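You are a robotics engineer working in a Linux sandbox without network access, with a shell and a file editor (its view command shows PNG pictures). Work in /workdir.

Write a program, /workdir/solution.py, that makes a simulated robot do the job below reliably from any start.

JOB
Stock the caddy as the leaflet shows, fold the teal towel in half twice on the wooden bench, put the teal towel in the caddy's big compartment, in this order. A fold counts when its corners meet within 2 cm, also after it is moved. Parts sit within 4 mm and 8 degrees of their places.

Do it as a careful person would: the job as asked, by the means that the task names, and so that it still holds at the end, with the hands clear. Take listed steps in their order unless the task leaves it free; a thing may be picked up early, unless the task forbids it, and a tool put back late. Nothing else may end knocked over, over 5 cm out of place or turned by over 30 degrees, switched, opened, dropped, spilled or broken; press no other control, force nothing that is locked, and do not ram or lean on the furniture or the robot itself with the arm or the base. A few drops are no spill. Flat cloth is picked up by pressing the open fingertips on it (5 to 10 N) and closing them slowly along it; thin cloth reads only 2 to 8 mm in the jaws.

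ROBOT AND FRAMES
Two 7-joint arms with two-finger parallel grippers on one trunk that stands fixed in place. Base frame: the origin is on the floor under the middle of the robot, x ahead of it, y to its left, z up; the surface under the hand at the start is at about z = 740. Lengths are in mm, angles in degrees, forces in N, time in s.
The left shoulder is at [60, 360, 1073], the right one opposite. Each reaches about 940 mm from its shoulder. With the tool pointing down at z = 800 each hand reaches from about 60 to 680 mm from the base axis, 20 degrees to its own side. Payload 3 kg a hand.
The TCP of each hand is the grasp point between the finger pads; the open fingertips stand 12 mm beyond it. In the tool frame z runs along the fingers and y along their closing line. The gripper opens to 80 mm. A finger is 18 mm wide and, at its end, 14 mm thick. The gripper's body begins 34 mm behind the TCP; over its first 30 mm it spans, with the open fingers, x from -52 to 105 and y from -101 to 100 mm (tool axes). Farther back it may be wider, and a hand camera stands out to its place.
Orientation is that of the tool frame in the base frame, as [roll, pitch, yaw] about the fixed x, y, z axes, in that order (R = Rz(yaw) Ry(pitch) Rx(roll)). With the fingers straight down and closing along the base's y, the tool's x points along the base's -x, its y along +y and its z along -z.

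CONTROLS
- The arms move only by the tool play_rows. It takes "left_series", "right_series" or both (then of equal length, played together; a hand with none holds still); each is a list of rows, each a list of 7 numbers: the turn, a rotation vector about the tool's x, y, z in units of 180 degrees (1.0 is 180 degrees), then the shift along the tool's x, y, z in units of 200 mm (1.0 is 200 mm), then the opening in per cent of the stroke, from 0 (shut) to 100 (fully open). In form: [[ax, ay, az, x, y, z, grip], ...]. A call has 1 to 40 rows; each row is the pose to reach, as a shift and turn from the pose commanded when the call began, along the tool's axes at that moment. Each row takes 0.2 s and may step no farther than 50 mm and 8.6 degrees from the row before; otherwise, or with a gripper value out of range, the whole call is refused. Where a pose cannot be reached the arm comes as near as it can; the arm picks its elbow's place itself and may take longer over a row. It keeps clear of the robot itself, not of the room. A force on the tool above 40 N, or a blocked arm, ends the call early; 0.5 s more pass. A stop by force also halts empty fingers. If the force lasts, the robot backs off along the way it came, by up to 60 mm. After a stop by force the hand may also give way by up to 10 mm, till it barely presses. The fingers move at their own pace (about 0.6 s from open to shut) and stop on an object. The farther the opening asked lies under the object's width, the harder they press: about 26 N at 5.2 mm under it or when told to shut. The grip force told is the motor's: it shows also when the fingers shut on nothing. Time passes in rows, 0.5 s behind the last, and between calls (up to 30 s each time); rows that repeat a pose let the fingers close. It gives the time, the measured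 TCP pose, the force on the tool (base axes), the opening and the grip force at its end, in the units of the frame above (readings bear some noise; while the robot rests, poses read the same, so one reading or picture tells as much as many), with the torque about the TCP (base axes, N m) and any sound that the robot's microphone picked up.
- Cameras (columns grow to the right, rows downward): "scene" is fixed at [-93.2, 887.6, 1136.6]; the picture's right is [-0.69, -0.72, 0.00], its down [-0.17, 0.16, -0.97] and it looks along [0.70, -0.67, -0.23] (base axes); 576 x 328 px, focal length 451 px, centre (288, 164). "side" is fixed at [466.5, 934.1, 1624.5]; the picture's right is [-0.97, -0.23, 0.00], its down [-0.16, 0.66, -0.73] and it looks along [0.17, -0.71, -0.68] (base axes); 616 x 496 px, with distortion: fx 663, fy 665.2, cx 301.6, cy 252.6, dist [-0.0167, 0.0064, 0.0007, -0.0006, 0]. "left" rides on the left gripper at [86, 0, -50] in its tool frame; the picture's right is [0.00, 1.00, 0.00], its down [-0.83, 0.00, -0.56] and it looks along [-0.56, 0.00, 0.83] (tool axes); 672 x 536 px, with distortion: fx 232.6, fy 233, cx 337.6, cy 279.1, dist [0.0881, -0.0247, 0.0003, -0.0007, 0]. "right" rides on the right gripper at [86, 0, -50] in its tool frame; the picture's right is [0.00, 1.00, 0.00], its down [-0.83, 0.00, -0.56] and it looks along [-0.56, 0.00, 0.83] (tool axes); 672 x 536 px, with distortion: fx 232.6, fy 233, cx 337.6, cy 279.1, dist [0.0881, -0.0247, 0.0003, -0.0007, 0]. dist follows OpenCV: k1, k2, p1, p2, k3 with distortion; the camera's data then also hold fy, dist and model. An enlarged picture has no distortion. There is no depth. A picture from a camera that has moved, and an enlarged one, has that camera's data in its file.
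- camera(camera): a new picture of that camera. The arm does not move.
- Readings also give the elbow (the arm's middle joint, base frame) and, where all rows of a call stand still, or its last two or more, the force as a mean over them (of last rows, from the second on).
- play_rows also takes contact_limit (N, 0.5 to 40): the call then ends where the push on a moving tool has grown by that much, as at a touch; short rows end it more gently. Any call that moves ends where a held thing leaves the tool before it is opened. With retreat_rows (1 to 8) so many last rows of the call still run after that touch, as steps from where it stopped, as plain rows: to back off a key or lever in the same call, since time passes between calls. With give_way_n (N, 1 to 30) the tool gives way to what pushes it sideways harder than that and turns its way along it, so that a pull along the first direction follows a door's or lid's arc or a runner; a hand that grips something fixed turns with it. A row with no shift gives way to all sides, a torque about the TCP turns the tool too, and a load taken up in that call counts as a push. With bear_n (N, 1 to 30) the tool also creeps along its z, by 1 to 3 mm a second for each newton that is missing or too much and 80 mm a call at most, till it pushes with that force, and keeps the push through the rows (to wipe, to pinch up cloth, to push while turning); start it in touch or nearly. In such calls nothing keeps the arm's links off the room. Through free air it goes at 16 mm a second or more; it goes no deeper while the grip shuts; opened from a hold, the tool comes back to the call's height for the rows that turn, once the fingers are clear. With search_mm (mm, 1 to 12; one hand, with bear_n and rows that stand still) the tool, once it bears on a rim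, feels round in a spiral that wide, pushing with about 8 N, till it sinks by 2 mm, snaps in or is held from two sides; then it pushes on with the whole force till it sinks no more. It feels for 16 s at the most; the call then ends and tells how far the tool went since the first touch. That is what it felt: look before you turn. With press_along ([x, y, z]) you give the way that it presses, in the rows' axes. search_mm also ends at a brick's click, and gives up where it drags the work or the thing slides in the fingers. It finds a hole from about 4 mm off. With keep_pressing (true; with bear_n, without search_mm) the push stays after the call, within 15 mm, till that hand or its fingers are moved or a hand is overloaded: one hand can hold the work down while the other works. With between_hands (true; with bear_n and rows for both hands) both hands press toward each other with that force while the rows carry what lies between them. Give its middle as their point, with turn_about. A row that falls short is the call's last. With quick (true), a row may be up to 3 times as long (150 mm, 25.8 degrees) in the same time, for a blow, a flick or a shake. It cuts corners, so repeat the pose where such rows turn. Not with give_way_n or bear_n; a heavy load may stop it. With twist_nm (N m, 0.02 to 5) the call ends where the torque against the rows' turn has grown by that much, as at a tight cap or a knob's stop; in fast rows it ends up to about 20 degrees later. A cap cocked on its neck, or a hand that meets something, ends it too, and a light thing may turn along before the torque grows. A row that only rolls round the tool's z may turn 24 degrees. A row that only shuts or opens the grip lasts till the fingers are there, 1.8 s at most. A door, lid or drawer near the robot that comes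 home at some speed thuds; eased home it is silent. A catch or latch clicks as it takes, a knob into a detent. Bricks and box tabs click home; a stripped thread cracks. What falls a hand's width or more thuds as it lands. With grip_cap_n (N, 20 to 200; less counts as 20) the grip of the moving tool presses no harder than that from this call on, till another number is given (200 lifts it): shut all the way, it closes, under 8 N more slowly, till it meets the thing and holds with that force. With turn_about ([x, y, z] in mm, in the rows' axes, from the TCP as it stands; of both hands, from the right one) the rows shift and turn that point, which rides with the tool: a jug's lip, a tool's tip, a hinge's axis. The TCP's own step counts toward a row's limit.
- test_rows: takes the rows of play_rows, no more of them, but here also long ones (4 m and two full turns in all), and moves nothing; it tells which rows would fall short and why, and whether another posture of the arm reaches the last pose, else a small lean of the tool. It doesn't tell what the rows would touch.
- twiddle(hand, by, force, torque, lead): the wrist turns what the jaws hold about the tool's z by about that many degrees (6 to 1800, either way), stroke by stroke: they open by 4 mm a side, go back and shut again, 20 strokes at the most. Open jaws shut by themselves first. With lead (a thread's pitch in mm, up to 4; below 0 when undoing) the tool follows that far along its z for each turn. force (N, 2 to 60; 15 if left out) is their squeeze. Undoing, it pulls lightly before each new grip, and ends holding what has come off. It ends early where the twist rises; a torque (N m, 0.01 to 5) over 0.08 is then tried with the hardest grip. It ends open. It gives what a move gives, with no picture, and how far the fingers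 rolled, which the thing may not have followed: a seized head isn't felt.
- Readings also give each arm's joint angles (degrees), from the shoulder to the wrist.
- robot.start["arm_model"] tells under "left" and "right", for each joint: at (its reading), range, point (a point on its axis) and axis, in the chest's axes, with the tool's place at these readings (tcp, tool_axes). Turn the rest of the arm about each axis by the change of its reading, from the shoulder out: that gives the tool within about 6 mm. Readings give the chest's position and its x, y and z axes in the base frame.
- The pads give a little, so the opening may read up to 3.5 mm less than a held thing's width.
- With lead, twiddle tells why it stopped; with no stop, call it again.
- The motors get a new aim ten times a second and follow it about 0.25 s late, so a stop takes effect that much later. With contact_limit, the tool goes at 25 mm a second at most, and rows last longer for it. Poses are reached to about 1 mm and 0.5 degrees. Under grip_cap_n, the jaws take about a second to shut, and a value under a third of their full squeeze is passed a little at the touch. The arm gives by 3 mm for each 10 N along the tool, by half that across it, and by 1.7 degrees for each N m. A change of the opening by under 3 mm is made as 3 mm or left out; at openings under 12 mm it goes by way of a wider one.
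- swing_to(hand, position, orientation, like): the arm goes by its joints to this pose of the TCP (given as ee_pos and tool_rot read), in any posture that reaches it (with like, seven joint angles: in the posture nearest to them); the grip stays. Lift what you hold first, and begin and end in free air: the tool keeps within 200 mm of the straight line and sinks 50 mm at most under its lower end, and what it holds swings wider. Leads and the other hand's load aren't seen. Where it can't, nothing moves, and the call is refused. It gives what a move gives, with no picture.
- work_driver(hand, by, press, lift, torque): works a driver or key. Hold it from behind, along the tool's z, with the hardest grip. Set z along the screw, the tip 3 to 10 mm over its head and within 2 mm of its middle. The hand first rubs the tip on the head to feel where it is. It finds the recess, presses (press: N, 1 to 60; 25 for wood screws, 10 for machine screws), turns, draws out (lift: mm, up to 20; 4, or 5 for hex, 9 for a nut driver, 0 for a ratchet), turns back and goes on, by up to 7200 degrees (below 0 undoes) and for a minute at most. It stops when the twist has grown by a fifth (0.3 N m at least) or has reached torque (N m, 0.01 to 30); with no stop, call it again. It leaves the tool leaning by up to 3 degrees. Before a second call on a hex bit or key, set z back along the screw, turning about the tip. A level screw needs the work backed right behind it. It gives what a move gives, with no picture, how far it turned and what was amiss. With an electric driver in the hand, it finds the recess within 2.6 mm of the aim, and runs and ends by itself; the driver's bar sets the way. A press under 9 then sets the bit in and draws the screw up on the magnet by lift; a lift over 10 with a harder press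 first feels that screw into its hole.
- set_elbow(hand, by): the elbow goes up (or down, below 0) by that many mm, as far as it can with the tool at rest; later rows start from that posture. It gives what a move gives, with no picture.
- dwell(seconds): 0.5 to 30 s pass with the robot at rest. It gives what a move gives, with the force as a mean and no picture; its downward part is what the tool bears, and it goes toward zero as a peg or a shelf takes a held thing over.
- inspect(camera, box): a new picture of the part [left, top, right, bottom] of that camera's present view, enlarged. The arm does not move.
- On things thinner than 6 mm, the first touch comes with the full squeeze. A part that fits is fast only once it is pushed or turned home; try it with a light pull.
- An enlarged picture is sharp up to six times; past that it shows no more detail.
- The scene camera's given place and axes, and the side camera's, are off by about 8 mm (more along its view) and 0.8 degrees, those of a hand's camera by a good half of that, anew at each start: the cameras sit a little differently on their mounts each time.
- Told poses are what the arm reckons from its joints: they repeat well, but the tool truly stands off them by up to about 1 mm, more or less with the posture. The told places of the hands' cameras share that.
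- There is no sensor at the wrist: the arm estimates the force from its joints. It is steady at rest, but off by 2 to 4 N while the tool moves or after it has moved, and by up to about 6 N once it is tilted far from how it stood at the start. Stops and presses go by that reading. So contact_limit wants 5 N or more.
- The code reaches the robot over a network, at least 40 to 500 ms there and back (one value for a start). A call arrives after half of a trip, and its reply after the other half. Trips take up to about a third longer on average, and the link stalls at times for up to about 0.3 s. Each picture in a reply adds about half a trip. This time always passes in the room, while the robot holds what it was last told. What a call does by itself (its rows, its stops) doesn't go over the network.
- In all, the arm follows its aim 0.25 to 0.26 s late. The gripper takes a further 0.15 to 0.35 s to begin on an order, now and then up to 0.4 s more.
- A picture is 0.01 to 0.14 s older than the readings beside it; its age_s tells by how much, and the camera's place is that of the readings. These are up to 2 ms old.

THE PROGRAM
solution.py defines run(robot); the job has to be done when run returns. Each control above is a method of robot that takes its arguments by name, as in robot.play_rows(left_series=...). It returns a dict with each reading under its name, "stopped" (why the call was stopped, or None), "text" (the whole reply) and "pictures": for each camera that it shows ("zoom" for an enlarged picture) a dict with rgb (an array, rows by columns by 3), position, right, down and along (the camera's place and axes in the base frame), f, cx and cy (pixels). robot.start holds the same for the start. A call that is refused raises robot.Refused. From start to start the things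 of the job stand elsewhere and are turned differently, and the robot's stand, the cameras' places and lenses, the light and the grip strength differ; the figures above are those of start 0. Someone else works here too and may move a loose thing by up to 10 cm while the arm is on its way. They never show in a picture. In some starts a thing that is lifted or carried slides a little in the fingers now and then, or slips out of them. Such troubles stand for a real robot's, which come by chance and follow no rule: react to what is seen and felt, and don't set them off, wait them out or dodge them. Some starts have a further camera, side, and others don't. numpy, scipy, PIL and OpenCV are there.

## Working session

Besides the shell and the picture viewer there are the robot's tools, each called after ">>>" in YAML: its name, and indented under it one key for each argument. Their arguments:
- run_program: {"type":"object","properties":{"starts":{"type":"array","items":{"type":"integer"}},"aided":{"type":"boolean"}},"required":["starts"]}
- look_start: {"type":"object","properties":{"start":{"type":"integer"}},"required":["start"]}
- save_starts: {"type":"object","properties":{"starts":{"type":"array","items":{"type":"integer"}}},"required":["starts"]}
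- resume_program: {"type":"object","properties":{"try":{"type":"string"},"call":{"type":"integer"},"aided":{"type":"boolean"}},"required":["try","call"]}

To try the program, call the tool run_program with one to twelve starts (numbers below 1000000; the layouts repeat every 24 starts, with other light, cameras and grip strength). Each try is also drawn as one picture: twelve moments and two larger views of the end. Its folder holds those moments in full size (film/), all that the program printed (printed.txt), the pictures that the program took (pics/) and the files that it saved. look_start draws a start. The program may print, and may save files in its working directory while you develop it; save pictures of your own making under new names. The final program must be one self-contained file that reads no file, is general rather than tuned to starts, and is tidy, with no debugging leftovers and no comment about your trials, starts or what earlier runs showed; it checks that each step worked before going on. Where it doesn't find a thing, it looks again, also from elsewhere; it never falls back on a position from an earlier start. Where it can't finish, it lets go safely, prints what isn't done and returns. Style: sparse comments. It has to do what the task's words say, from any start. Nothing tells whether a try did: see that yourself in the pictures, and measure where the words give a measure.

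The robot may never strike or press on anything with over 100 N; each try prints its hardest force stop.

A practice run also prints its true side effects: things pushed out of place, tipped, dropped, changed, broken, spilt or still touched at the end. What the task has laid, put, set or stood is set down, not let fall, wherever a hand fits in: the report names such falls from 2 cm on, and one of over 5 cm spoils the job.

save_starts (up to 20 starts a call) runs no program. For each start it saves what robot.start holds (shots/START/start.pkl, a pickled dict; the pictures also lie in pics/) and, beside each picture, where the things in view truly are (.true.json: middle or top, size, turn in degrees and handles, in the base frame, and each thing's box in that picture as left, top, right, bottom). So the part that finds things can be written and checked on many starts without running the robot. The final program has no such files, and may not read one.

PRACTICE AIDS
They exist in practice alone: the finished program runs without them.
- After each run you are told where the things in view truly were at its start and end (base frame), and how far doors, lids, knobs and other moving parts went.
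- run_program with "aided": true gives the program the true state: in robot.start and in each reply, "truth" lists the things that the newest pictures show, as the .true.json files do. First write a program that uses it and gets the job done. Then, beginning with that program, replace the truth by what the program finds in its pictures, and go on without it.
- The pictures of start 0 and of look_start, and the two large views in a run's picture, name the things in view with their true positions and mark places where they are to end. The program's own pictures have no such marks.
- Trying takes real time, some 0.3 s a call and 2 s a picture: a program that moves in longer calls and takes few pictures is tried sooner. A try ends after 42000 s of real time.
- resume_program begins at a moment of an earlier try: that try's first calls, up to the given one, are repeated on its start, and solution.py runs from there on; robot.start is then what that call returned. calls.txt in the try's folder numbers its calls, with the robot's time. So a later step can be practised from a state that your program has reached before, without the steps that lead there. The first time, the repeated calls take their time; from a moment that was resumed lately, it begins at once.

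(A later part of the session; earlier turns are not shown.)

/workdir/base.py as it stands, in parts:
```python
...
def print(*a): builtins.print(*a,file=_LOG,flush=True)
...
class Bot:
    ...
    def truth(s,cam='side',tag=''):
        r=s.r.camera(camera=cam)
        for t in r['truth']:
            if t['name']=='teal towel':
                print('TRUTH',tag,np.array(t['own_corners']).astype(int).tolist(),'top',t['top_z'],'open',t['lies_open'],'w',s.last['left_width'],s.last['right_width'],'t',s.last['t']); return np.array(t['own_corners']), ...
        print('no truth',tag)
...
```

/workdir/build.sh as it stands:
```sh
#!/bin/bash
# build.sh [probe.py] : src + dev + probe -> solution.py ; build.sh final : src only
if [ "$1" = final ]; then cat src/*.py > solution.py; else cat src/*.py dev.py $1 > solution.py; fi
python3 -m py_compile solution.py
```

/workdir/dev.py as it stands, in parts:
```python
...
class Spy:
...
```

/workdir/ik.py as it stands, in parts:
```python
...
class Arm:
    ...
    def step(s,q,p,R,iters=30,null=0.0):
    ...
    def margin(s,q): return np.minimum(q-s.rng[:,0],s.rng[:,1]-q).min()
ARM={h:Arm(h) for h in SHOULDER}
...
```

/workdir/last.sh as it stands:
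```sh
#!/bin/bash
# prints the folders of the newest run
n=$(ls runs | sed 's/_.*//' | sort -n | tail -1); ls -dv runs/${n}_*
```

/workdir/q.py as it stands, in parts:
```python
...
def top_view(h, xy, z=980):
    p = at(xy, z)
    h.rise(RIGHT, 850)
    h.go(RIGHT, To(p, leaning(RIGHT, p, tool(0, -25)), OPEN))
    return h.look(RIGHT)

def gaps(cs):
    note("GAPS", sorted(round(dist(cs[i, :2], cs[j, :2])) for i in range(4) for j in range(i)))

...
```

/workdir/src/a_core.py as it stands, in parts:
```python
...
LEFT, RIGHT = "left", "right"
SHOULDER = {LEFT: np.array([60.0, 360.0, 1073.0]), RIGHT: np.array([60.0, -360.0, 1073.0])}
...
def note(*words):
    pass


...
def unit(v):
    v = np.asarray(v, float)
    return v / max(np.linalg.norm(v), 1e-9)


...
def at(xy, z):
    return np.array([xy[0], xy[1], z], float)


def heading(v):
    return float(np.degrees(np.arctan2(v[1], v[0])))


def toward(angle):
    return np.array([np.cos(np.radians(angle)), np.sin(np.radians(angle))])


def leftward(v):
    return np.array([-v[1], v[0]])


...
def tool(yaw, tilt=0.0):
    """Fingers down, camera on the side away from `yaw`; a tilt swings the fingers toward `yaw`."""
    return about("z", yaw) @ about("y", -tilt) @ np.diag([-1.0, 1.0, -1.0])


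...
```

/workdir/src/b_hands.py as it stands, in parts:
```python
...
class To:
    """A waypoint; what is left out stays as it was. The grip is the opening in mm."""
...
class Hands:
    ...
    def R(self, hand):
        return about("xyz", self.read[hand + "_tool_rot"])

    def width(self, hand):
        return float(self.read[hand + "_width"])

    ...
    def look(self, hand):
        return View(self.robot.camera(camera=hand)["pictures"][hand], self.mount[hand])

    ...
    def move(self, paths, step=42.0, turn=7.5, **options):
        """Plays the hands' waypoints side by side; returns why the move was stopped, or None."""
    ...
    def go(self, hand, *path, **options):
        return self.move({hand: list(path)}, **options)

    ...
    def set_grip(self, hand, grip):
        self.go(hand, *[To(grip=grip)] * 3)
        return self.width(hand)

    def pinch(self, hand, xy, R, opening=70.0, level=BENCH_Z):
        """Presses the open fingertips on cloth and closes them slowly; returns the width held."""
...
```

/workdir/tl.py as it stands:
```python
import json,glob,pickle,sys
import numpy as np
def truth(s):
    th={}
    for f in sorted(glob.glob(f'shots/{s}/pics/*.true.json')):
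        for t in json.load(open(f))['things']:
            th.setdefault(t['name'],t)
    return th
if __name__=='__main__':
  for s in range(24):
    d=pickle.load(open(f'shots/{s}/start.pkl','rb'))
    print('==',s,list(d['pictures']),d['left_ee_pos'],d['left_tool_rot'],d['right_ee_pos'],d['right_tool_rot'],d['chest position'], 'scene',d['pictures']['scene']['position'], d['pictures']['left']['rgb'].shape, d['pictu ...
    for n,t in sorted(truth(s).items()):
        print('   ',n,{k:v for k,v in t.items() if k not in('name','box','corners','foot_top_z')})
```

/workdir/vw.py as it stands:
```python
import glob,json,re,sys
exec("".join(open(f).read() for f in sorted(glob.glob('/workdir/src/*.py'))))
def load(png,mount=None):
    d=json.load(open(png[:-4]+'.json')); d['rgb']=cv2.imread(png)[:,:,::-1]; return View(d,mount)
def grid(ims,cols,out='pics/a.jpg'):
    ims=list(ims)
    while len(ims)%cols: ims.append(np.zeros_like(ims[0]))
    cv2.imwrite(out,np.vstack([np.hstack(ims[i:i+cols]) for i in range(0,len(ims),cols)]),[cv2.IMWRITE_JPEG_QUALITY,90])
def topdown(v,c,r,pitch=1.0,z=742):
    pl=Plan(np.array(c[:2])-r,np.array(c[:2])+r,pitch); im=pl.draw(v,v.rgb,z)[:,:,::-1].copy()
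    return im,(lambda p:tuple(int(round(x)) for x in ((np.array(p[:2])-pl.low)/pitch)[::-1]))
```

```bash
cd /workdir && python3 sv.py 8 4; cat $(./last.sh)/log.txt
```

```text
  1 173.1   TRUTH right [[673,-59,742],[549,-93,831],[501,-307,764],[670,-330,743]] top 831.0 open 0.61
  1 173.1 corner in right [38.1,9.9,-10.4] 2.7
  3 175.2   TRUTH right [[673,-59,742],[549,-93,831],[503,-315,764],[672,-332,743]] top 831.0 open 0.64
  3 175.2 corner in right [40.2,2,-9.8] 21.8
  5 176.4   TRUTH right [[675,-60,742],[549,-93,831],[483,-324,761],[660,-340,743]] top 831.0 open 0.66
  5 176.4 corner in right [39.7,7.2,-7] 21.8
  7 182.5   TRUTH right [[675,-61,742],[549,-93,831],[482,-314,757],[653,-339,743]] top 831.0 open 0.63
  7 182.5 corner in right [34.6,15.4,-2.6] 3.1
  8 186.8 [-4.1,-1.7,-0.7] [-2.9,3.3,-4.2] 2.4 3.1
  9 186.8   TRUTH side [[501,-103,779],[503,-91,1068],[545,-368,1039],[585,-374,809]] top 1068.0 open 0.12
 15 200.2   TRUTH right [[515,-101,651],[716,-68,751],[753,-354,749],[512,-391,688]] top 753.0 open 0.78
 19 208.2 slid [735,-234,753] [-4.3,-1.2,7.2]
 23 213.1   TRUTH right [[576,-74,741],[867,-86,751],[858,-377,748],[565,-365,741]] top 753.0 open 1.0
```

View /workdir/pics/a.jpg

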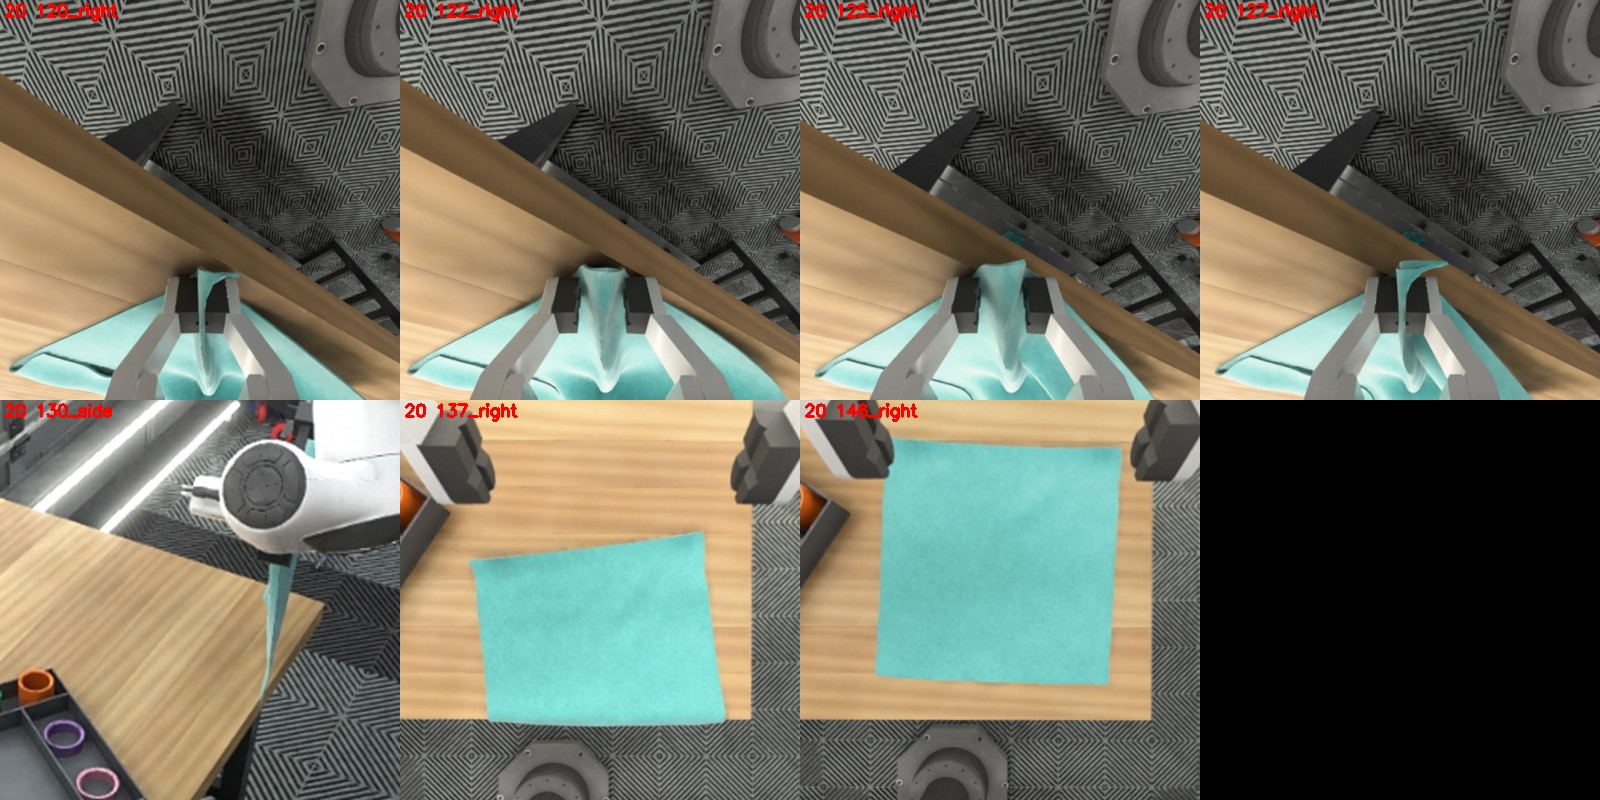

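```bash
cd /workdir && cp q6.py q_flat.py
cat > lq3.py <<'E'

def swing(h, hand, p, R, like):
    h.read = h.robot.swing_to(hand=hand, position=[float(v) for v in p], orientation=Rotation.from_matrix(R).as_euler("xyz", True).tolist(), like=like)

def in_tool(h, hand):
    cs = np.array(h.robot.truth["teal towel"]["own_corners"]); c = cs[np.argmin(np.linalg.norm(cs - h.p(hand), axis=1))]
    note("corner in", hand, (c - h.p(hand)) @ h.R(hand), h.width(hand))

def hand_over(h, H, yaw=105):
    RR = tool(yaw, 35); RL = tool(yaw, -58)
    h.go(RIGHT, To(h.p(RIGHT) + [0, 0, 15]), To(H, RR), step=30)
    g = H + RR @ [-25, 0, -6]
    swing(h, LEFT, g - RL[:, 2] * 130 + [0, 0, 40], RL, [20, 40, 5, 100, 90, 40, 48])
    h.go(LEFT, To(g - RL[:, 2] * 90, RL, 70))
    h.look(LEFT)
    h.go(LEFT, To(g), step=20)
    note("left holds", h.set_grip(LEFT, 0))
    h.set_grip(RIGHT, 60)
    h.go(RIGHT, To(H - RR[:, 2] * 60))

def pair(p, a, span, tl, tr, drop=0, roll=0):
    p = np.array(p, float); Q = Rotation.from_rotvec(at(toward(a), 0) * roll, degrees=True).as_matrix()
    return To(p, tool(min(a, -75) + 180, -tl)), To(p + at(toward(a), 0) * span - [0, 0, drop], Q @ tool(a + 180, tr))

def both(h, *pairs, **kw):
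    return h.move({LEFT: [p[0] for p in pairs], RIGHT: [p[1] for p in pairs]}, **kw)
E
cat > q6.py <<'E'
def run(robot):
    robot = Spy(robot); h = Hands(robot)
    c0 = np.array([525., -415.]); x0, y0 = c0
    cs = np.array([[576,-74],[867,-86],[858,-377],[565,-365.]])
    m1, m2 = (cs[0] + cs[1]) / 2, (cs[2] + cs[3]) / 2; u = unit(m2 - m1)
    h.pinch(RIGHT, m1 + 32 * u, tool(heading(-u)), 68)
    hand_over(h, at(c0 + [130, 315], 800))
    top_view(h, c0 + [190, 120], 960); cs = np.array(robot.truth["teal towel"]["own_corners"])[:, :2]
    m2 = (cs[2] + cs[3]) / 2; u = -leftward(unit(cs[2] - cs[3]))
    h.pinch(RIGHT, m2 - 14 * u, tool(heading(-u)), 68)
    yl = y0 + 320; s = 268
    both(h, pair([h.p(LEFT)[0], yl, 850], heading(h.p(RIGHT) - h.p(LEFT)), s, 55, 0, 20), pair([x0 + 60, yl, 940], -85, s, 55, 10), step=30)
    note(h.read["left_ft_force"], h.read["right_ft_force"], h.width(LEFT), h.width(RIGHT)); robot.camera(camera="side")
    both(h, pair([x0 - 50, yl, 930], -90, s, 55, 10), pair([x0 - 50, yl, 830], -90, s, 50, 10), pair([x0 + 40, yl, 810], -90, s, 45, 0), pair([x0 + 125, yl, 768], -90, s, 42, 0, 8, -15), step=30)
    h.robot.camera(camera="side")
    h.move({k: [To(grip=26)] * 3 + [To(h.p(k) + [35, 0, 4]), To(h.p(k) + [40, 0, 60])] for k in SHOULDER}, step=20)
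    h.go(LEFT, To([x0 - 10, y0 + 520, 1000]))
    top_view(h, c0 + [130, 170], 960); gaps(np.array(robot.truth["teal towel"]["own_corners"]))
E
cat lq2.py lq3.py q6.py > q.py && ./build.sh q.py; tail -1 runs/021_start20/calls.txt
```

```text
111 213.2 s camera
```

>>> resume_program:
  try: "runs/021_start20"
  call: 111
  aided: true

```text
start 20: the program ran to its end; ended at 272 s after 26 calls; force stops 0; side effects: none; picture: runs/022_start20/film.png
truly, at the start (base frame, mm): grey caddy middle [748.0, 154.0, 762.0], turned -124.0 degrees; green brush middle [652.0, 475.0, 758.0], turned -90.0 degrees; red brush middle [652.0, 435.0, 758.0], turned -90.0 degrees; yellow brush middle [652.0, 395.0, 758.0], turned -90.0 degrees; orange bottle middle [855.0, 454.0, 805.0], turned -99.0 degrees; blue bottle middle [858.0, 401.0, 805.0], turned -90.0 degrees; purple jar middle [784.0, 399.0, 768.0], turned -90.0 degrees; pink jar middle [784.0, 471.0, 768.0], turned -90.0 degrees; teal towel middle [675.0, -213.0, 759.0], its own corners [[693.0, -212.0, 741.0], [728.0, -285.0, 741.0], [656.0, -280.0, 775.0], [610.0, -79.0, 741.0]], 32% lying open; wooden bench top [930.0, 200.0, 740.0], turned -90.0 degrees; caddy's big compartment top [744.0, 199.0, 744.0], turned -124.0 degrees
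truly, at the end (base frame, mm): grey caddy middle [748.0, 154.0, 762.0], turned -124.0 degrees; green brush middle [652.0, 475.0, 758.0], turned -90.0 degrees; red brush middle [652.0, 435.0, 758.0], turned -90.0 degrees; yellow brush middle [652.0, 395.0, 758.0], turned -90.0 degrees; orange bottle middle [855.0, 454.0, 805.0], turned -99.0 degrees; blue bottle middle [858.0, 401.0, 805.0], turned -90.0 degrees; purple jar middle [784.0, 399.0, 768.0], turned -90.0 degrees; pink jar middle [784.0, 471.0, 768.0], turned -90.0 degrees; teal towel middle [587.0, -340.0, 752.0], its own corners [[582.0, -207.0, 741.0], [656.0, -378.0, 741.0], [588.0, -454.0, 714.0], [545.0, -441.0, 742.0]], 35% lying open; wooden bench top [930.0, 200.0, 740.0], turned -90.0 degrees; caddy's big compartment top [744.0, 199.0, 744.0], turned -124.0 degrees
```

```bash
cd /workdir && python3 sv.py 5 5; cat $(./last.sh)/log.txt
```

```text
  3 225.2 pinch right [720,-112] 753.8 7.1
  7 230.5   TRUTH left [[555,-47,747],[744,-19,741],[857,-278,748],[575,-342,741]] top 810.0 open 0.82
  9 233.9 left holds 0.0
 14 241.5   TRUTH right [[554,-47,741],[742,-17,741],[857,-278,749],[575,-342,741]] top 772.0 open 0.84
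 17 254.3 pinch right [713,-296] 753.9 7.1
 18 257.7 [-3.5,0.2,0.4] [-0.6,-1.4,-1] 0.0 2.7
 19 257.7   TRUTH side [[616,-190,741],[724,-324,741],[651,-419,838],[593,-394,802]] top 944.0 open 0.28
 21 262.5   TRUTH side [[582,-207,741],[656,-379,741],[590,-449,711],[548,-438,742]] top 795.0 open 0.33
 26 272.1   TRUTH right [[582,-207,741],[656,-378,741],[588,-454,714],[545,-441,742]] top 792.0 open 0.35
 26 272.1 GAPS [45,102,128,186,237,247]
```

View /workdir/pics/a.jpg

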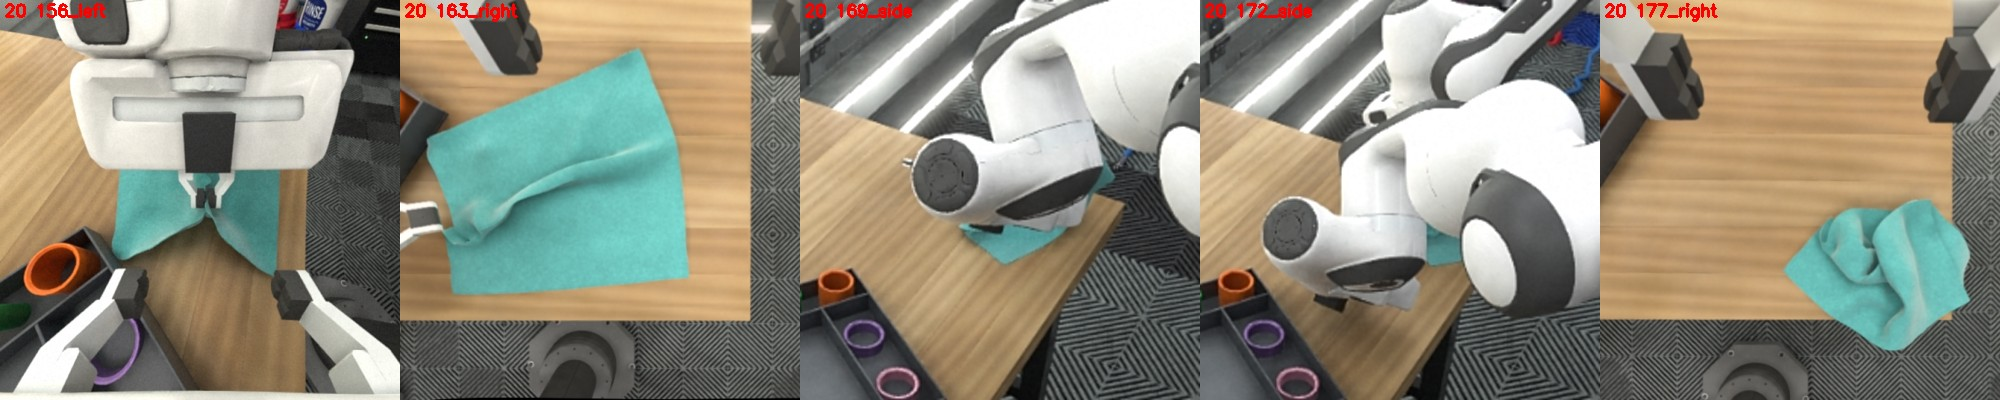

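```bash
cd /workdir && python3 - <<'E'
exec(open('/workdir/vw.py').read())
a=cv2.imread('runs/022_start20/pics/156_left.png')[200:380,250:430]
b=cv2.imread('runs/019_start20/pics/107_left.png')[200:380,250:430]
v=load('runs/022_start20/pics/163_right.png'); c,_=topdown(v,(690,-180),180,0.6)
grid([cv2.resize(a,(600,600),interpolation=cv2.INTER_CUBIC),cv2.resize(b,(600,600),interpolation=cv2.INTER_CUBIC),c[::-1,::-1]],3)
E
```

```text
(no output)
```

View /workdir/pics/a.jpg

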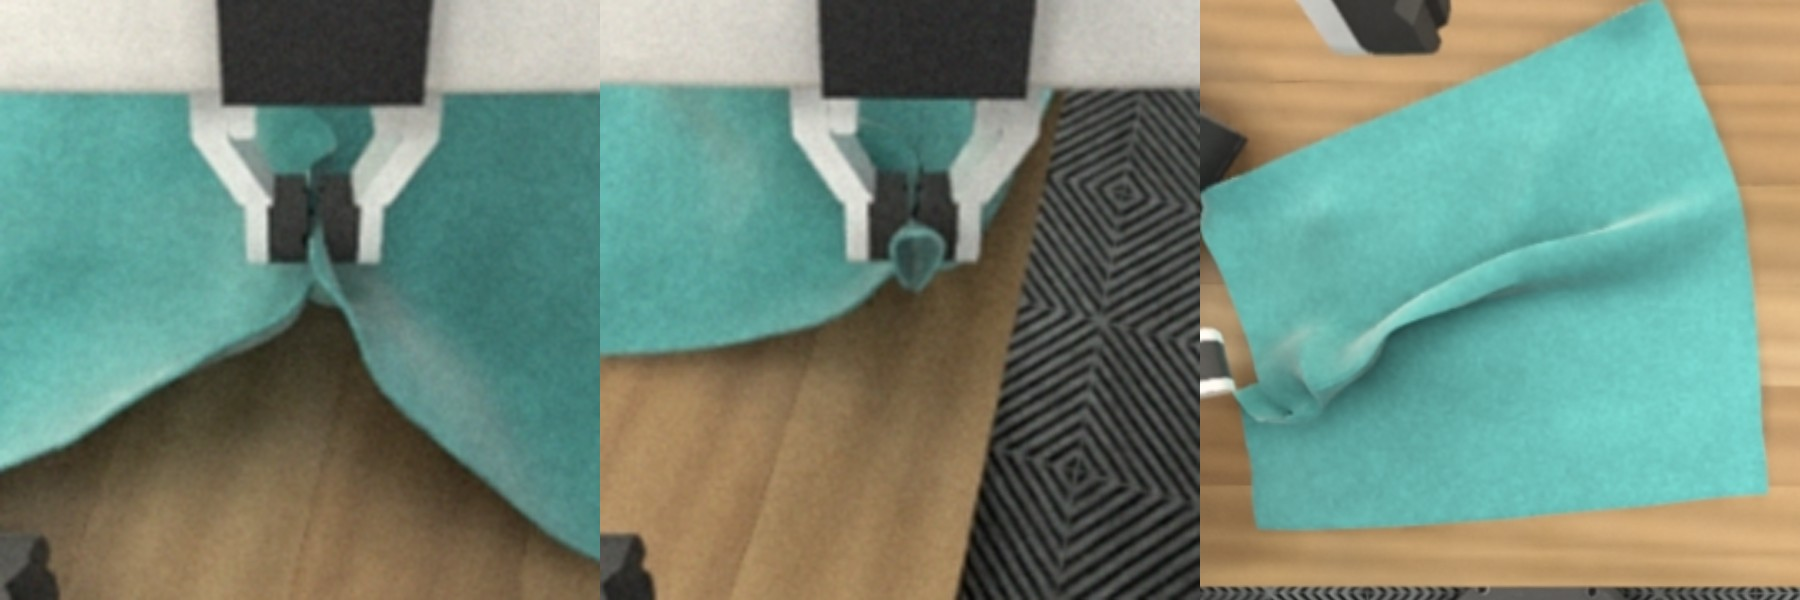

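```bash
cd /workdir
cat > q6.py <<'E'
def run(robot):
    robot = Spy(robot); h = Hands(robot)
    c0 = np.array([525., -415.]); x0, y0 = c0
    yl = y0 + 320; s = 272
    def pr(p, a, tl, tr, drop=0, yaw=80):
        L, R = pair(p, a, s, tl, 0, drop); R.R = tool(a + 90, tr) @ tool(0).T @ tool(yaw); return L, R
    both(h, pr([x0 - 80, yl, 1060], -88, 55, -15), pr([x0 - 80, yl, 890], -90, 50, -15), pr([x0 + 30, yl, 880], -90, 50, -15), pr([x0 + 165, yl, 870], -90, 50, -15), step=30)
    h.look(LEFT); h.look(RIGHT)
    cs = np.array(robot.truth["teal towel"]["own_corners"]); B, A = cs[0, :2], cs[3, :2]
    u = unit(A - B); v = leftward(u); a = heading(u)
    L = B + 8 * u + 32 * v
    both(h, pr(at(L + 75 * v, 845), a, 48, -10), pr(at(L + 25 * v, 800), a, 45, 0), pr(at(L, 768), a, 42, 10, 6, 70), step=20)
    h.look(LEFT); h.look(RIGHT); note(h.p(LEFT), h.p(RIGHT))
    h.move({k: [To(grip=26)] * 3 + [To(h.p(k) + at(-32 * v, 4)), To(h.p(k) + at(-38 * v, 60))] for k in SHOULDER}, step=20)
    h.go(LEFT, To([x0 - 10, y0 + 520, 1000]))
    top_view(h, c0 + [110, 170], 960); gaps(np.array(robot.truth["teal towel"]["own_corners"]))
E
cat lq2.py lq3.py q6.py > q.py && ./build.sh q.py; sed -n 96,98p runs/021_start20/calls.txt
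```

```text
96 186.8 s play_rows
97 186.9 s camera
98 191.7 s play_rows
```

>>> resume_program:
  try: "runs/021_start20"
  call: 97
  aided: true

```text
start 20: the program ran to its end; ended at 203 s after 11 calls; force stops 0; side effects: none; picture: runs/023_start20/film.png
truly, at the start (base frame, mm): grey caddy middle [748.0, 154.0, 762.0], turned -124.0 degrees; green brush middle [652.0, 475.0, 758.0], turned -90.0 degrees; red brush middle [652.0, 435.0, 758.0], turned -90.0 degrees; yellow brush middle [652.0, 395.0, 758.0], turned -90.0 degrees; orange bottle middle [855.0, 454.0, 805.0], turned -99.0 degrees; blue bottle middle [858.0, 401.0, 805.0], turned -90.0 degrees; purple jar middle [784.0, 399.0, 768.0], turned -90.0 degrees; pink jar middle [784.0, 471.0, 768.0], turned -90.0 degrees; teal towel middle [675.0, -213.0, 759.0], its own corners [[693.0, -212.0, 741.0], [728.0, -285.0, 741.0], [656.0, -280.0, 775.0], [610.0, -79.0, 741.0]], 32% lying open; wooden bench top [930.0, 200.0, 740.0], turned -90.0 degrees; caddy's big compartment top [744.0, 199.0, 744.0], turned -124.0 degrees
truly, at the end (base frame, mm): grey caddy middle [748.0, 154.0, 762.0], turned -124.0 degrees; green brush middle [652.0, 475.0, 758.0], turned -90.0 degrees; red brush middle [652.0, 435.0, 758.0], turned -90.0 degrees; yellow brush middle [652.0, 395.0, 758.0], turned -90.0 degrees; orange bottle middle [855.0, 454.0, 805.0], turned -99.0 degrees; blue bottle middle [858.0, 401.0, 805.0], turned -90.0 degrees; purple jar middle [784.0, 399.0, 768.0], turned -90.0 degrees; pink jar middle [784.0, 471.0, 768.0], turned -90.0 degrees; teal towel middle [557.0, -210.0, 739.0], its own corners [[506.0, -75.0, 678.0], [498.0, -70.0, 735.0], [535.0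, -351.0, 743.0], [503.0, -364.0, 708.0]], 44% lying open; wooden bench top [930.0, 200.0, 740.0], turned -90.0 degrees; caddy's big compartment top [744.0, 199.0, 744.0], turned -124.0 degrees
```

```bash
cd /workdir && python3 sv.py 5 5; cat $(./last.sh)/log.txt
```

```text
  2 191.4   TRUTH left [[505,-73,712],[690,-90,878],[686,-369,852],[509,-365,705]] top 878.0 open 0.63
  3 191.4   TRUTH right [[494,-74,720],[690,-90,878],[686,-369,852],[500,-365,709]] top 878.0 open 0.66
  5 194.6   TRUTH left [[503,-72,681],[526,-77,776],[536,-351,743],[504,-364,707]] top 776.0 open 0.42
  6 194.6   TRUTH right [[504,-72,681],[526,-77,776],[536,-351,743],[503,-364,708]] top 776.0 open 0.42
  6 194.6 [526,-80,768] [532,-354,762]
 11 203.0   TRUTH right [[506,-75,678],[498,-70,735],[535,-351,743],[503,-364,708]] top 760.0 open 0.44
 11 203.0 GAPS [9,35,278,283,289,294]
```

View /workdir/pics/a.jpg

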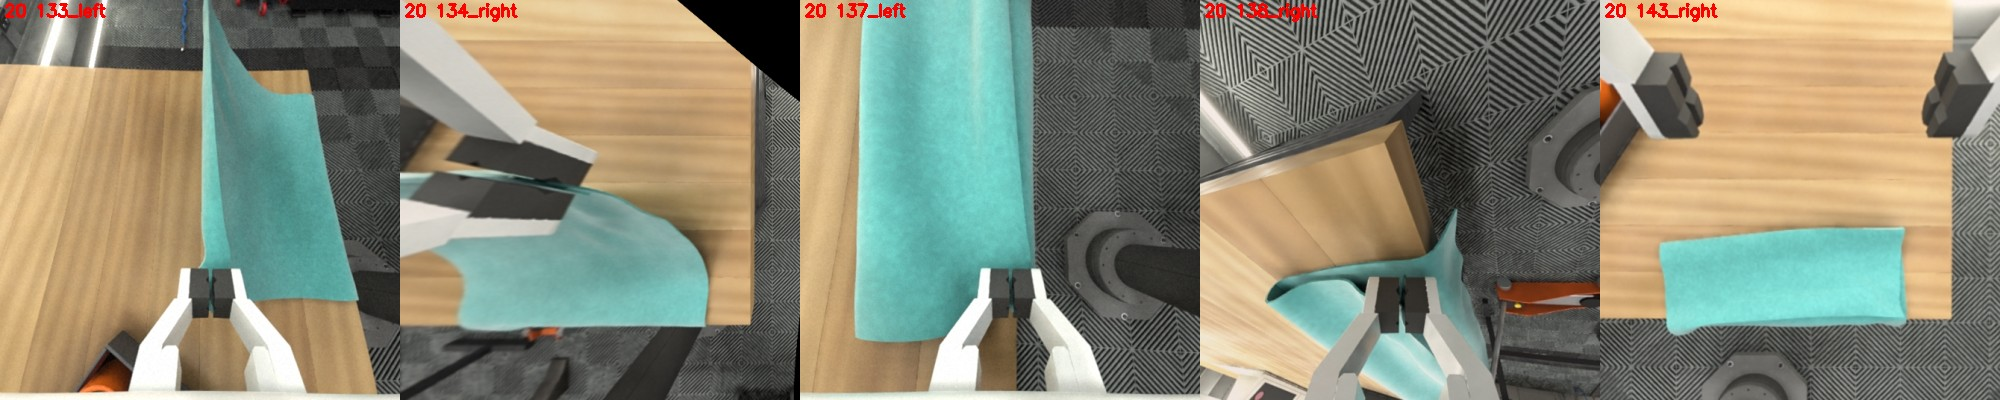

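```bash
cd /workdir && cat > q6.py <<'E'
def run(robot):
    robot = Spy(robot); h = Hands(robot)
    c0 = np.array([525., -415.]); x0, y0 = c0
    p = h.p(RIGHT); out = h.R(RIGHT)[:, 0]
    h.go(RIGHT, To(p + [0, 0, 8]), To(grip=50), To(), To(), To())
    h.look(RIGHT); in_tool(h, RIGHT)
    h.go(RIGHT, To(p + [0, 0, 5] + out * 25), To(), step=12)
    h.look(RIGHT); in_tool(h, RIGHT)
    h.set_grip(RIGHT, 0)
    h.look(RIGHT); in_tool(h, RIGHT)
    yl = y0 + 320; s = 272
    def pr(p, a, tl, tr, drop=0, yaw=85):
        L, R = pair(p, a, s, tl, 0, drop); R.R = tool(a + 90 + yaw, tr); return L, R
    both(h, pr([x0 + 20, yl, 850], -70, 55, 0, 20), pr([x0 - 20, yl, 1060], -80, 55, 20), step=30)
    note(h.read["left_ft_force"], h.read["right_ft_force"], h.width(LEFT), h.width(RIGHT)); h.look(LEFT); in_tool(h, RIGHT)
    both(h, pr([x0 - 80, yl, 1060], -88, 55, 20), pr([x0 - 80, yl, 930], -90, 50, 20), pr([x0 + 30, yl, 925], -90, 50, 20), pr([x0 + 170, yl, 925], -90, 50, 20), step=30)
    h.look(LEFT)
    cs = np.array(robot.truth["teal towel"]["own_corners"]); B, A = cs[0, :2], cs[3, :2]
    u = unit(A - B); v = leftward(u); a = heading(u)
    L = B + 8 * u + 30 * v
    both(h, pr(at(L + 95 * v, 860), a, 48, 15), pr(at(L + 40 * v, 810), a, 45, 15), pr(at(L, 768), a, 42, 15, 4), step=20)
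    h.look(LEFT); note(h.p(LEFT), h.p(RIGHT))
    h.move({k: [To(grip=26)] * 3 + [To(h.p(k) + at(-32 * v, 4)), To(h.p(k) + at(-38 * v, 60))] for k in SHOULDER}, step=20)
    h.go(LEFT, To([x0 - 10, y0 + 520, 1000]))
    top_view(h, c0 + [110, 170], 960); gaps(np.array(robot.truth["teal towel"]["own_corners"]))
E
cat lq2.py lq3.py q6.py > q.py && ./build.sh q.py
```

```text
(no output)
```

>>> resume_program:
  try: "runs/019_start20"
  call: 88
  aided: true

```text
start 20: the program ran to its end; ended at 202 s after 17 calls; force stops 0; side effects: none; picture: runs/024_start20/film.png
truly, at the start (base frame, mm): grey caddy middle [748.0, 154.0, 762.0], turned -124.0 degrees; green brush middle [652.0, 475.0, 758.0], turned -90.0 degrees; red brush middle [652.0, 435.0, 758.0], turned -90.0 degrees; yellow brush middle [652.0, 395.0, 758.0], turned -90.0 degrees; orange bottle middle [855.0, 454.0, 805.0], turned -99.0 degrees; blue bottle middle [858.0, 401.0, 805.0], turned -90.0 degrees; purple jar middle [784.0, 399.0, 768.0], turned -90.0 degrees; pink jar middle [784.0, 471.0, 768.0], turned -90.0 degrees; teal towel middle [675.0, -213.0, 759.0], its own corners [[693.0, -212.0, 741.0], [728.0, -285.0, 741.0], [656.0, -280.0, 775.0], [610.0, -79.0, 741.0]], 32% lying open; wooden bench top [930.0, 200.0, 740.0], turned -90.0 degrees; caddy's big compartment top [744.0, 199.0, 744.0], turned -124.0 degrees
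truly, at the end (base frame, mm): grey caddy middle [748.0, 154.0, 762.0], turned -124.0 degrees; green brush middle [652.0, 475.0, 758.0], turned -90.0 degrees; red brush middle [652.0, 435.0, 758.0], turned -90.0 degrees; yellow brush middle [652.0, 395.0, 758.0], turned -90.0 degrees; orange bottle middle [855.0, 454.0, 805.0], turned -99.0 degrees; blue bottle middle [858.0, 401.0, 805.0], turned -90.0 degrees; purple jar middle [784.0, 399.0, 768.0], turned -90.0 degrees; pink jar middle [784.0, 471.0, 768.0], turned -90.0 degrees; teal towel middle [680.0, -244.0, 745.0], its own corners [[593.0, -110.0, 741.0], [598.0, -110.0, 753.0], [651.0, -390.0, 746.0], [636.0, -403.0, 741.0]], 50% lying open; wooden bench top [930.0, 200.0, 740.0], turned -90.0 degrees; caddy's big compartment top [744.0, 199.0, 744.0], turned -124.0 degrees
```

```bash
cd /workdir && python3 sv.py 8 4; cat $(./last.sh)/log.txt
```

```text
  2 175.4   TRUTH right [[673,-59,742],[549,-93,831],[495,-305,763],[670,-331,743]] top 831.0 open 0.64
  2 175.4 corner in right [40.3,14.4,-4.4] 49.6
  4 176.7   TRUTH right [[673,-59,742],[549,-93,831],[495,-305,763],[670,-331,743]] top 831.0 open 0.64
  4 176.7 corner in right [16.6,15.6,-4.1] 49.6
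  6 178.6   TRUTH right [[673,-59,742],[550,-93,831],[505,-317,764],[672,-332,743]] top 831.0 open 0.64
  6 178.6 corner in right [16.2,-0.1,-5] 2.4
  7 182.9 [-2.7,-3.2,0.7] [-1.5,3.9,-1.2] 2.0 2.4
  8 182.9   TRUTH left [[516,-118,780],[503,-92,1067],[555,-377,1059],[574,-342,826]] top 1069.0 open 0.12
  8 182.9 corner in right [16.3,-0.2,-5.7] 2.4
 10 187.3   TRUTH left [[592,-114,741],[694,-93,934],[695,-384,925],[640,-404,741]] top 937.0 open 0.37
 12 190.7   TRUTH left [[588,-114,741],[622,-114,778],[668,-401,765],[636,-403,741]] top 778.0 open 0.5
 12 190.7 [623,-118,770] [667,-384,764]
 17 201.4   TRUTH right [[593,-110,741],[598,-110,753],[651,-390,746],[636,-403,741]] top 776.0 open 0.5
 17 201.4 GAPS [5,20,285,286,295,296]
```

View /workdir/pics/a.jpg

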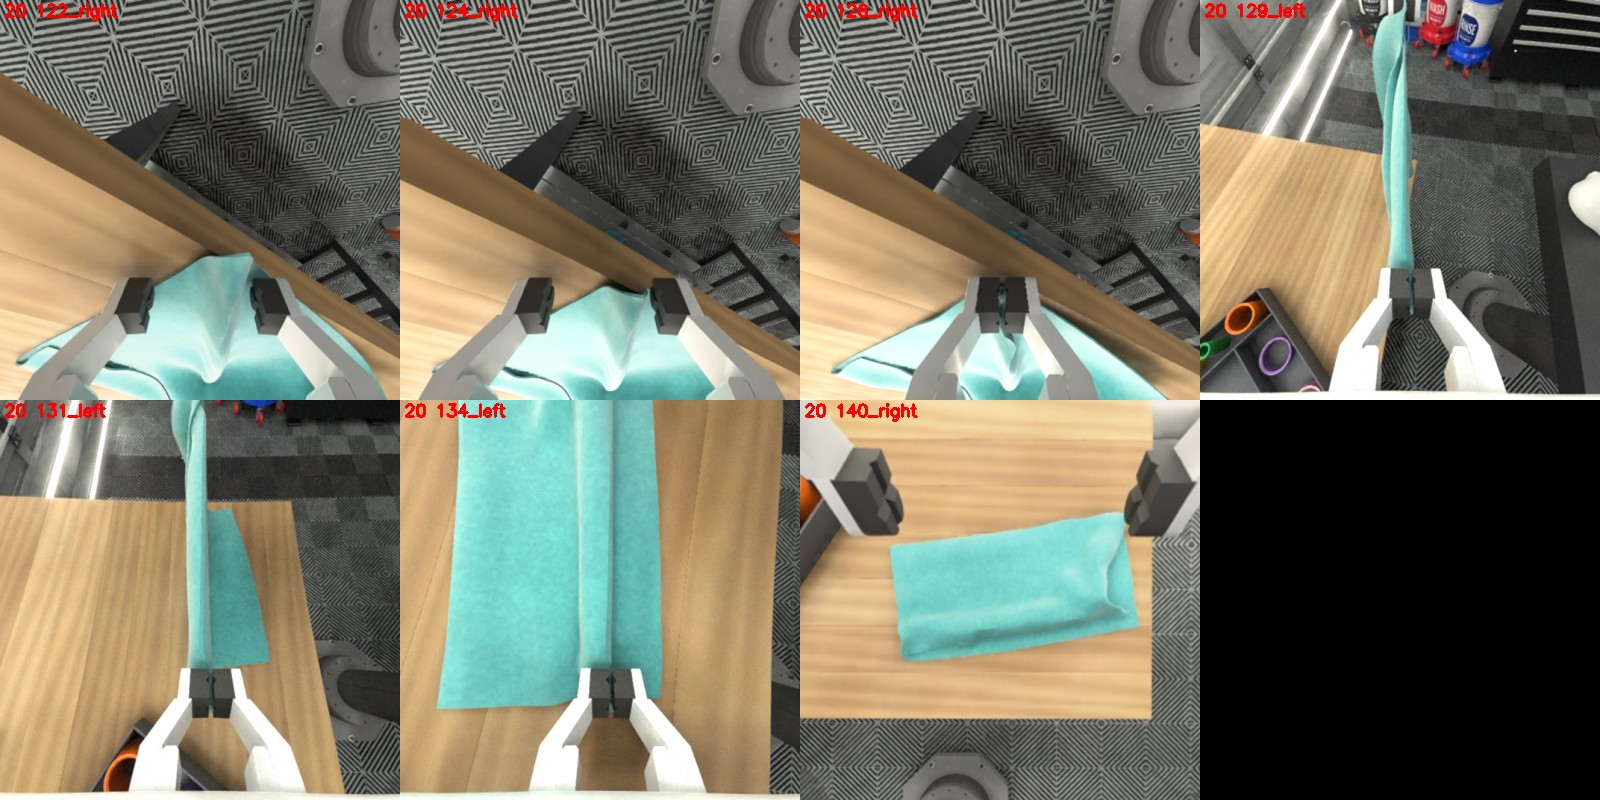

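```bash
cd /workdir
cat >> lq3.py <<'E'

def held(hand, a, tip, lean=45):
    """The hand at its corner of an edge that runs toward `a`; tip 0: cloth straight down, 90: level, ahead."""
    R = tool(a + 180, -lean) if hand == LEFT else tool(a, -lean)
    return Rotation.from_rotvec(at(toward(a), 0) * tip, degrees=True).as_matrix() @ R

def edge(p, a, span, tip, lean=45):
    p = np.array(p, float)
    return To(p, held(LEFT, a, tip, lean)), To(p + at(toward(a), 0) * span, held(RIGHT, a, tip, lean))
E
cat > t_ik3.py <<'E'
exec(open('ik.py').read()); exec(open('lq3.py').read()); exec(open('lq2.py').read())
rs=np.random.RandomState(0)
def best(A,p,R,n=12):
    out=[]
    for k in range(n):
        q=A.rng[:,0]+(A.rng[:,1]-A.rng[:,0])*(0.15+0.7*rs.rand(7)); q[0]=rs.uniform(-50,50); q[1]=rs.uniform(0,80); q[2]=rs.uniform(-50,50)
        q,e=A.step(q,p,R,40)
        if e<3:
            q,e=A.step(q,p,R,25,0.08)
            if e<3: out.append((A.margin(q),q))
    return max(out,key=lambda o:o[0]) if out else None
for hand,ys in((LEFT,(-305,-105)),(RIGHT,(-580,-380,-240))):
  for y in ys:
    for tip,lean in((0,45),(45,45),(60,45),(75,45),(90,45),(60,55),(75,55),(90,55)):
        R=held(hand,-90,tip,lean); b=best(ARM[hand],np.array([510,y,748.]),R)
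        print(hand,y,tip,lean,'az %.0f pitch %.0f'%(heading(R[:,2]),-np.degrees(np.arcsin(R[2,2]))),None if b is None else (round(b[0]),b[1].round().astype(int).tolist()))
E
python3 t_ik3.py
```

```text
left -305 0 45 az -90 pitch 45 (33, [50, 66, 8, 71, 72, 20, 77])
left -305 45 45 az -55 pitch 30 (4, [19, 83, 50, 70, -160, 21, -128])
left -305 60 45 az -49 pitch 21 (0, [77, 70, -28, 71, -164, 23, -52])
left -305 75 45 az -46 pitch 11 (16, [94, 83, -51, 73, -145, 28, -51])
left -305 90 45 az -45 pitch 0 (17, [92, 82, -44, 76, -138, 44, -72])
left -305 60 55 az -59 pitch 17 None
left -305 75 55 az -56 pitch 9 (8, [13, 91, 58, 76, 156, 36, -125])
left -305 90 55 az -55 pitch 0 (10, [15, 89, 53, 78, 149, 48, -128])
left -105 0 45 az -90 pitch 45 (54, [41, 45, 2, 107, 99, 30, 41])
left -105 45 45 az -55 pitch 30 None
left -105 60 45 az -49 pitch 21 None
left -105 75 45 az -46 pitch 11 (9, [-22, 87, 57, 115, 155, 50, -138])
left -105 90 45 az -45 pitch 0 (16, [109, 83, -51, 115, -144, 62, -44])
left -105 60 55 az -59 pitch 17 (12, [-13, 72, 51, 111, 152, 37, -105])
left -105 75 55 az -56 pitch 9 (20, [-18, 79, 53, 113, 144, 45, -120])
left -105 90 55 az -55 pitch 0 (23, [-13, 76, 47, 114, 139, 58, -125])
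right -580 0 45 az 90 pitch 45 (58, [-37, 41, 0, 112, 39, 64, 24])
right -580 45 45 az 55 pitch 30 (53, [-18, 44, -25, 121, 85, 78, -37])
right -580 60 45 az 49 pitch 21 (53, [-46, 43, 1, 121, 80, 71, -51])
right -580 75 45 az 46 pitch 11 (51, [-50, 48, 1, 119, 83, 80, -66])
right -580 90 45 az 45 pitch 0 (45, [-54, 54, 3, 115, 83, 89, -79])
right -580 60 55 az 59 pitch 17 (51, [-54, 48, 7, 114, 66, 75, -45])
right -580 75 55 az 56 pitch 9 (48, [-47, 51, -1, 112, 74, 87, -62])
right -580 90 55 az 55 pitch 0 (40, [-32, 59, -19, 108, 87, 107, -77])
right -380 0 45 az 90 pitch 45 (45, [20, 39, -35, 129, 77, 69, 15])
right -380 45 45 az 55 pitch 30 (36, [-61, 43, 39, 138, 89, 34, -47])
right -380 60 45 az 49 pitch 21 (35, [-18, 36, -4, 139, 108, 70, -63])
right -380 75 45 az 46 pitch 11 (36, [-49, 44, 20, 138, 101, 66, -82])
right -380 90 45 az 45 pitch 0 (39, [-54, 52, 21, 135, 96, 74, -96])
right -380 60 55 az 59 pitch 17 (40, [-23, 40, -2, 134, 95, 74, -58])
right -380 75 55 az 56 pitch 9 (41, [-43, 45, 14, 133, 90, 71, -75])
right -380 90 55 az 55 pitch 0 (44, [-38, 49, 8, 130, 92, 84, -89])
right -240 0 45 az 90 pitch 45 (41, [23, 33, -18, 133, 85, 55, 21])
right -240 45 45 az 55 pitch 30 (36, [-46, 45, 43, 138, 119, 31, -65])
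right -240 60 45 az 49 pitch 21 (36, [-61, 60, 50, 138, 120, 31, -93])
right -240 75 45 az 46 pitch 11 (32, [-25, 43, 18, 142, 125, 72, -89])
right -240 90 45 az 45 pitch 0 (36, [-49, 58, 33, 138, 111, 67, -110])
right -240 60 55 az 59 pitch 17 (37, [-51, 52, 41, 137, 103, 43, -72])
right -240 75 55 az 56 pitch 9 (37, [-48, 53, 35, 137, 104, 56, -88])
right -240 90 55 az 55 pitch 0 (39, [-39, 53, 25, 135, 104, 72, -100])
```

```bash
cd /workdir && cat > q6.py <<'E'
def regrip(h, lean=27):
    p = h.p(RIGHT); R = h.R(RIGHT); out = R[:, 0]
    h.go(RIGHT, To(p + [0, 0, 8]), To(grip=50), To(), To(), To(), To(p + [0, 0, 10] + out * 27, tool(heading(-out), lean)), To(), step=12)
    h.set_grip(RIGHT, 0)
    h.look(RIGHT); in_tool(h, RIGHT)

def run(robot):
    robot = Spy(robot); h = Hands(robot)
    c0 = np.array([525., -415.]); x0, y0 = c0
    regrip(h)
    yl = y0 + 320; s = 276
    def pr(p, a, tl, tr, drop=0, yaw=88):
        L, R = pair(p, a, s, tl, 0, drop); R.R = tool(a + 90 + yaw, tr); return L, R
    both(h, pr([x0 + 20, yl, 850], -70, 55, 10, 20), pr([x0 - 20, yl, 1060], -80, 50, -15), step=30)
    note(h.read["left_ft_force"], h.read["right_ft_force"], h.width(LEFT), h.width(RIGHT)); h.look(LEFT); in_tool(h, RIGHT)
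    both(h, pr([x0 - 80, yl, 1060], -88, 50, -15), pr([x0 - 80, yl, 905], -90, 48, -15), pr([x0 + 30, yl, 905], -90, 48, -15), pr([x0 + 165, yl, 905], -90, 48, -15), step=30)
    h.look(LEFT)
    cs = np.array(robot.truth["teal towel"]["own_corners"]); B, A = cs[0, :2], cs[3, :2]
    u = unit(A - B); v = leftward(u); a = heading(u)
    L = B + 6 * u + 27 * v
    both(h, pr(at(L + 95 * v, 850), a, 46, -15), pr(at(L + 40 * v, 800), a, 45, -15), pr(at(L, 768), a, 42, -15, 4), step=20)
    h.look(LEFT); note(h.p(LEFT), h.p(RIGHT))
    h.move({k: [To(grip=26)] * 3 + [To(h.p(k) + at(-32 * v, 0)), To(h.p(k) + at(-40 * v, 60))] for k in SHOULDER}, step=20)
    h.go(LEFT, To([x0 - 10, y0 + 520, 1000]))
    top_view(h, c0 + [110, 170], 960); gaps(np.array(robot.truth["teal towel"]["own_corners"]))
E
cat lq2.py lq3.py q6.py > q.py && ./build.sh q.py
```

```text
(no output)
```

>>> resume_program:
  try: "runs/019_start20"
  call: 88
  aided: true

```text
start 20: the program ran to its end; ended at 201 s after 14 calls; force stops 0; side effects: none; picture: runs/025_start20/film.png
truly, at the start (base frame, mm): grey caddy middle [748.0, 154.0, 762.0], turned -124.0 degrees; green brush middle [652.0, 475.0, 758.0], turned -90.0 degrees; red brush middle [652.0, 435.0, 758.0], turned -90.0 degrees; yellow brush middle [652.0, 395.0, 758.0], turned -90.0 degrees; orange bottle middle [855.0, 454.0, 805.0], turned -99.0 degrees; blue bottle middle [858.0, 401.0, 805.0], turned -90.0 degrees; purple jar middle [784.0, 399.0, 768.0], turned -90.0 degrees; pink jar middle [784.0, 471.0, 768.0], turned -90.0 degrees; teal towel middle [675.0, -213.0, 759.0], its own corners [[693.0, -212.0, 741.0], [728.0, -285.0, 741.0], [656.0, -280.0, 775.0], [610.0, -79.0, 741.0]],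 32% lying open; wooden bench top [930.0, 200.0, 740.0], turned -90.0 degrees; caddy's big compartment top [744.0, 199.0, 744.0], turned -124.0 degrees
truly, at the end (base frame, mm): grey caddy middle [748.0, 154.0, 762.0], turned -124.0 degrees; green brush middle [652.0, 475.0, 758.0], turned -90.0 degrees; red brush middle [652.0, 435.0, 758.0], turned -90.0 degrees; yellow brush middle [652.0, 395.0, 758.0], turned -90.0 degrees; orange bottle middle [855.0, 454.0, 805.0], turned -99.0 degrees; blue bottle middle [858.0, 401.0, 805.0], turned -90.0 degrees; purple jar middle [784.0, 399.0, 768.0], turned -90.0 degrees; pink jar middle [784.0, 471.0, 768.0], turned -90.0 degrees; teal towel middle [604.0, -229.0, 743.0], its own corners [[527.0, -87.0, 741.0], [534.0, -88.0, 750.0], [550.0, -369.0, 766.0], [535.0, -377.0, 741.0]], 52% lying open; wooden bench top [930.0, 200.0, 740.0], turned -90.0 degrees; caddy's big compartment top [744.0, 199.0, 744.0], turned -124.0 degrees
```

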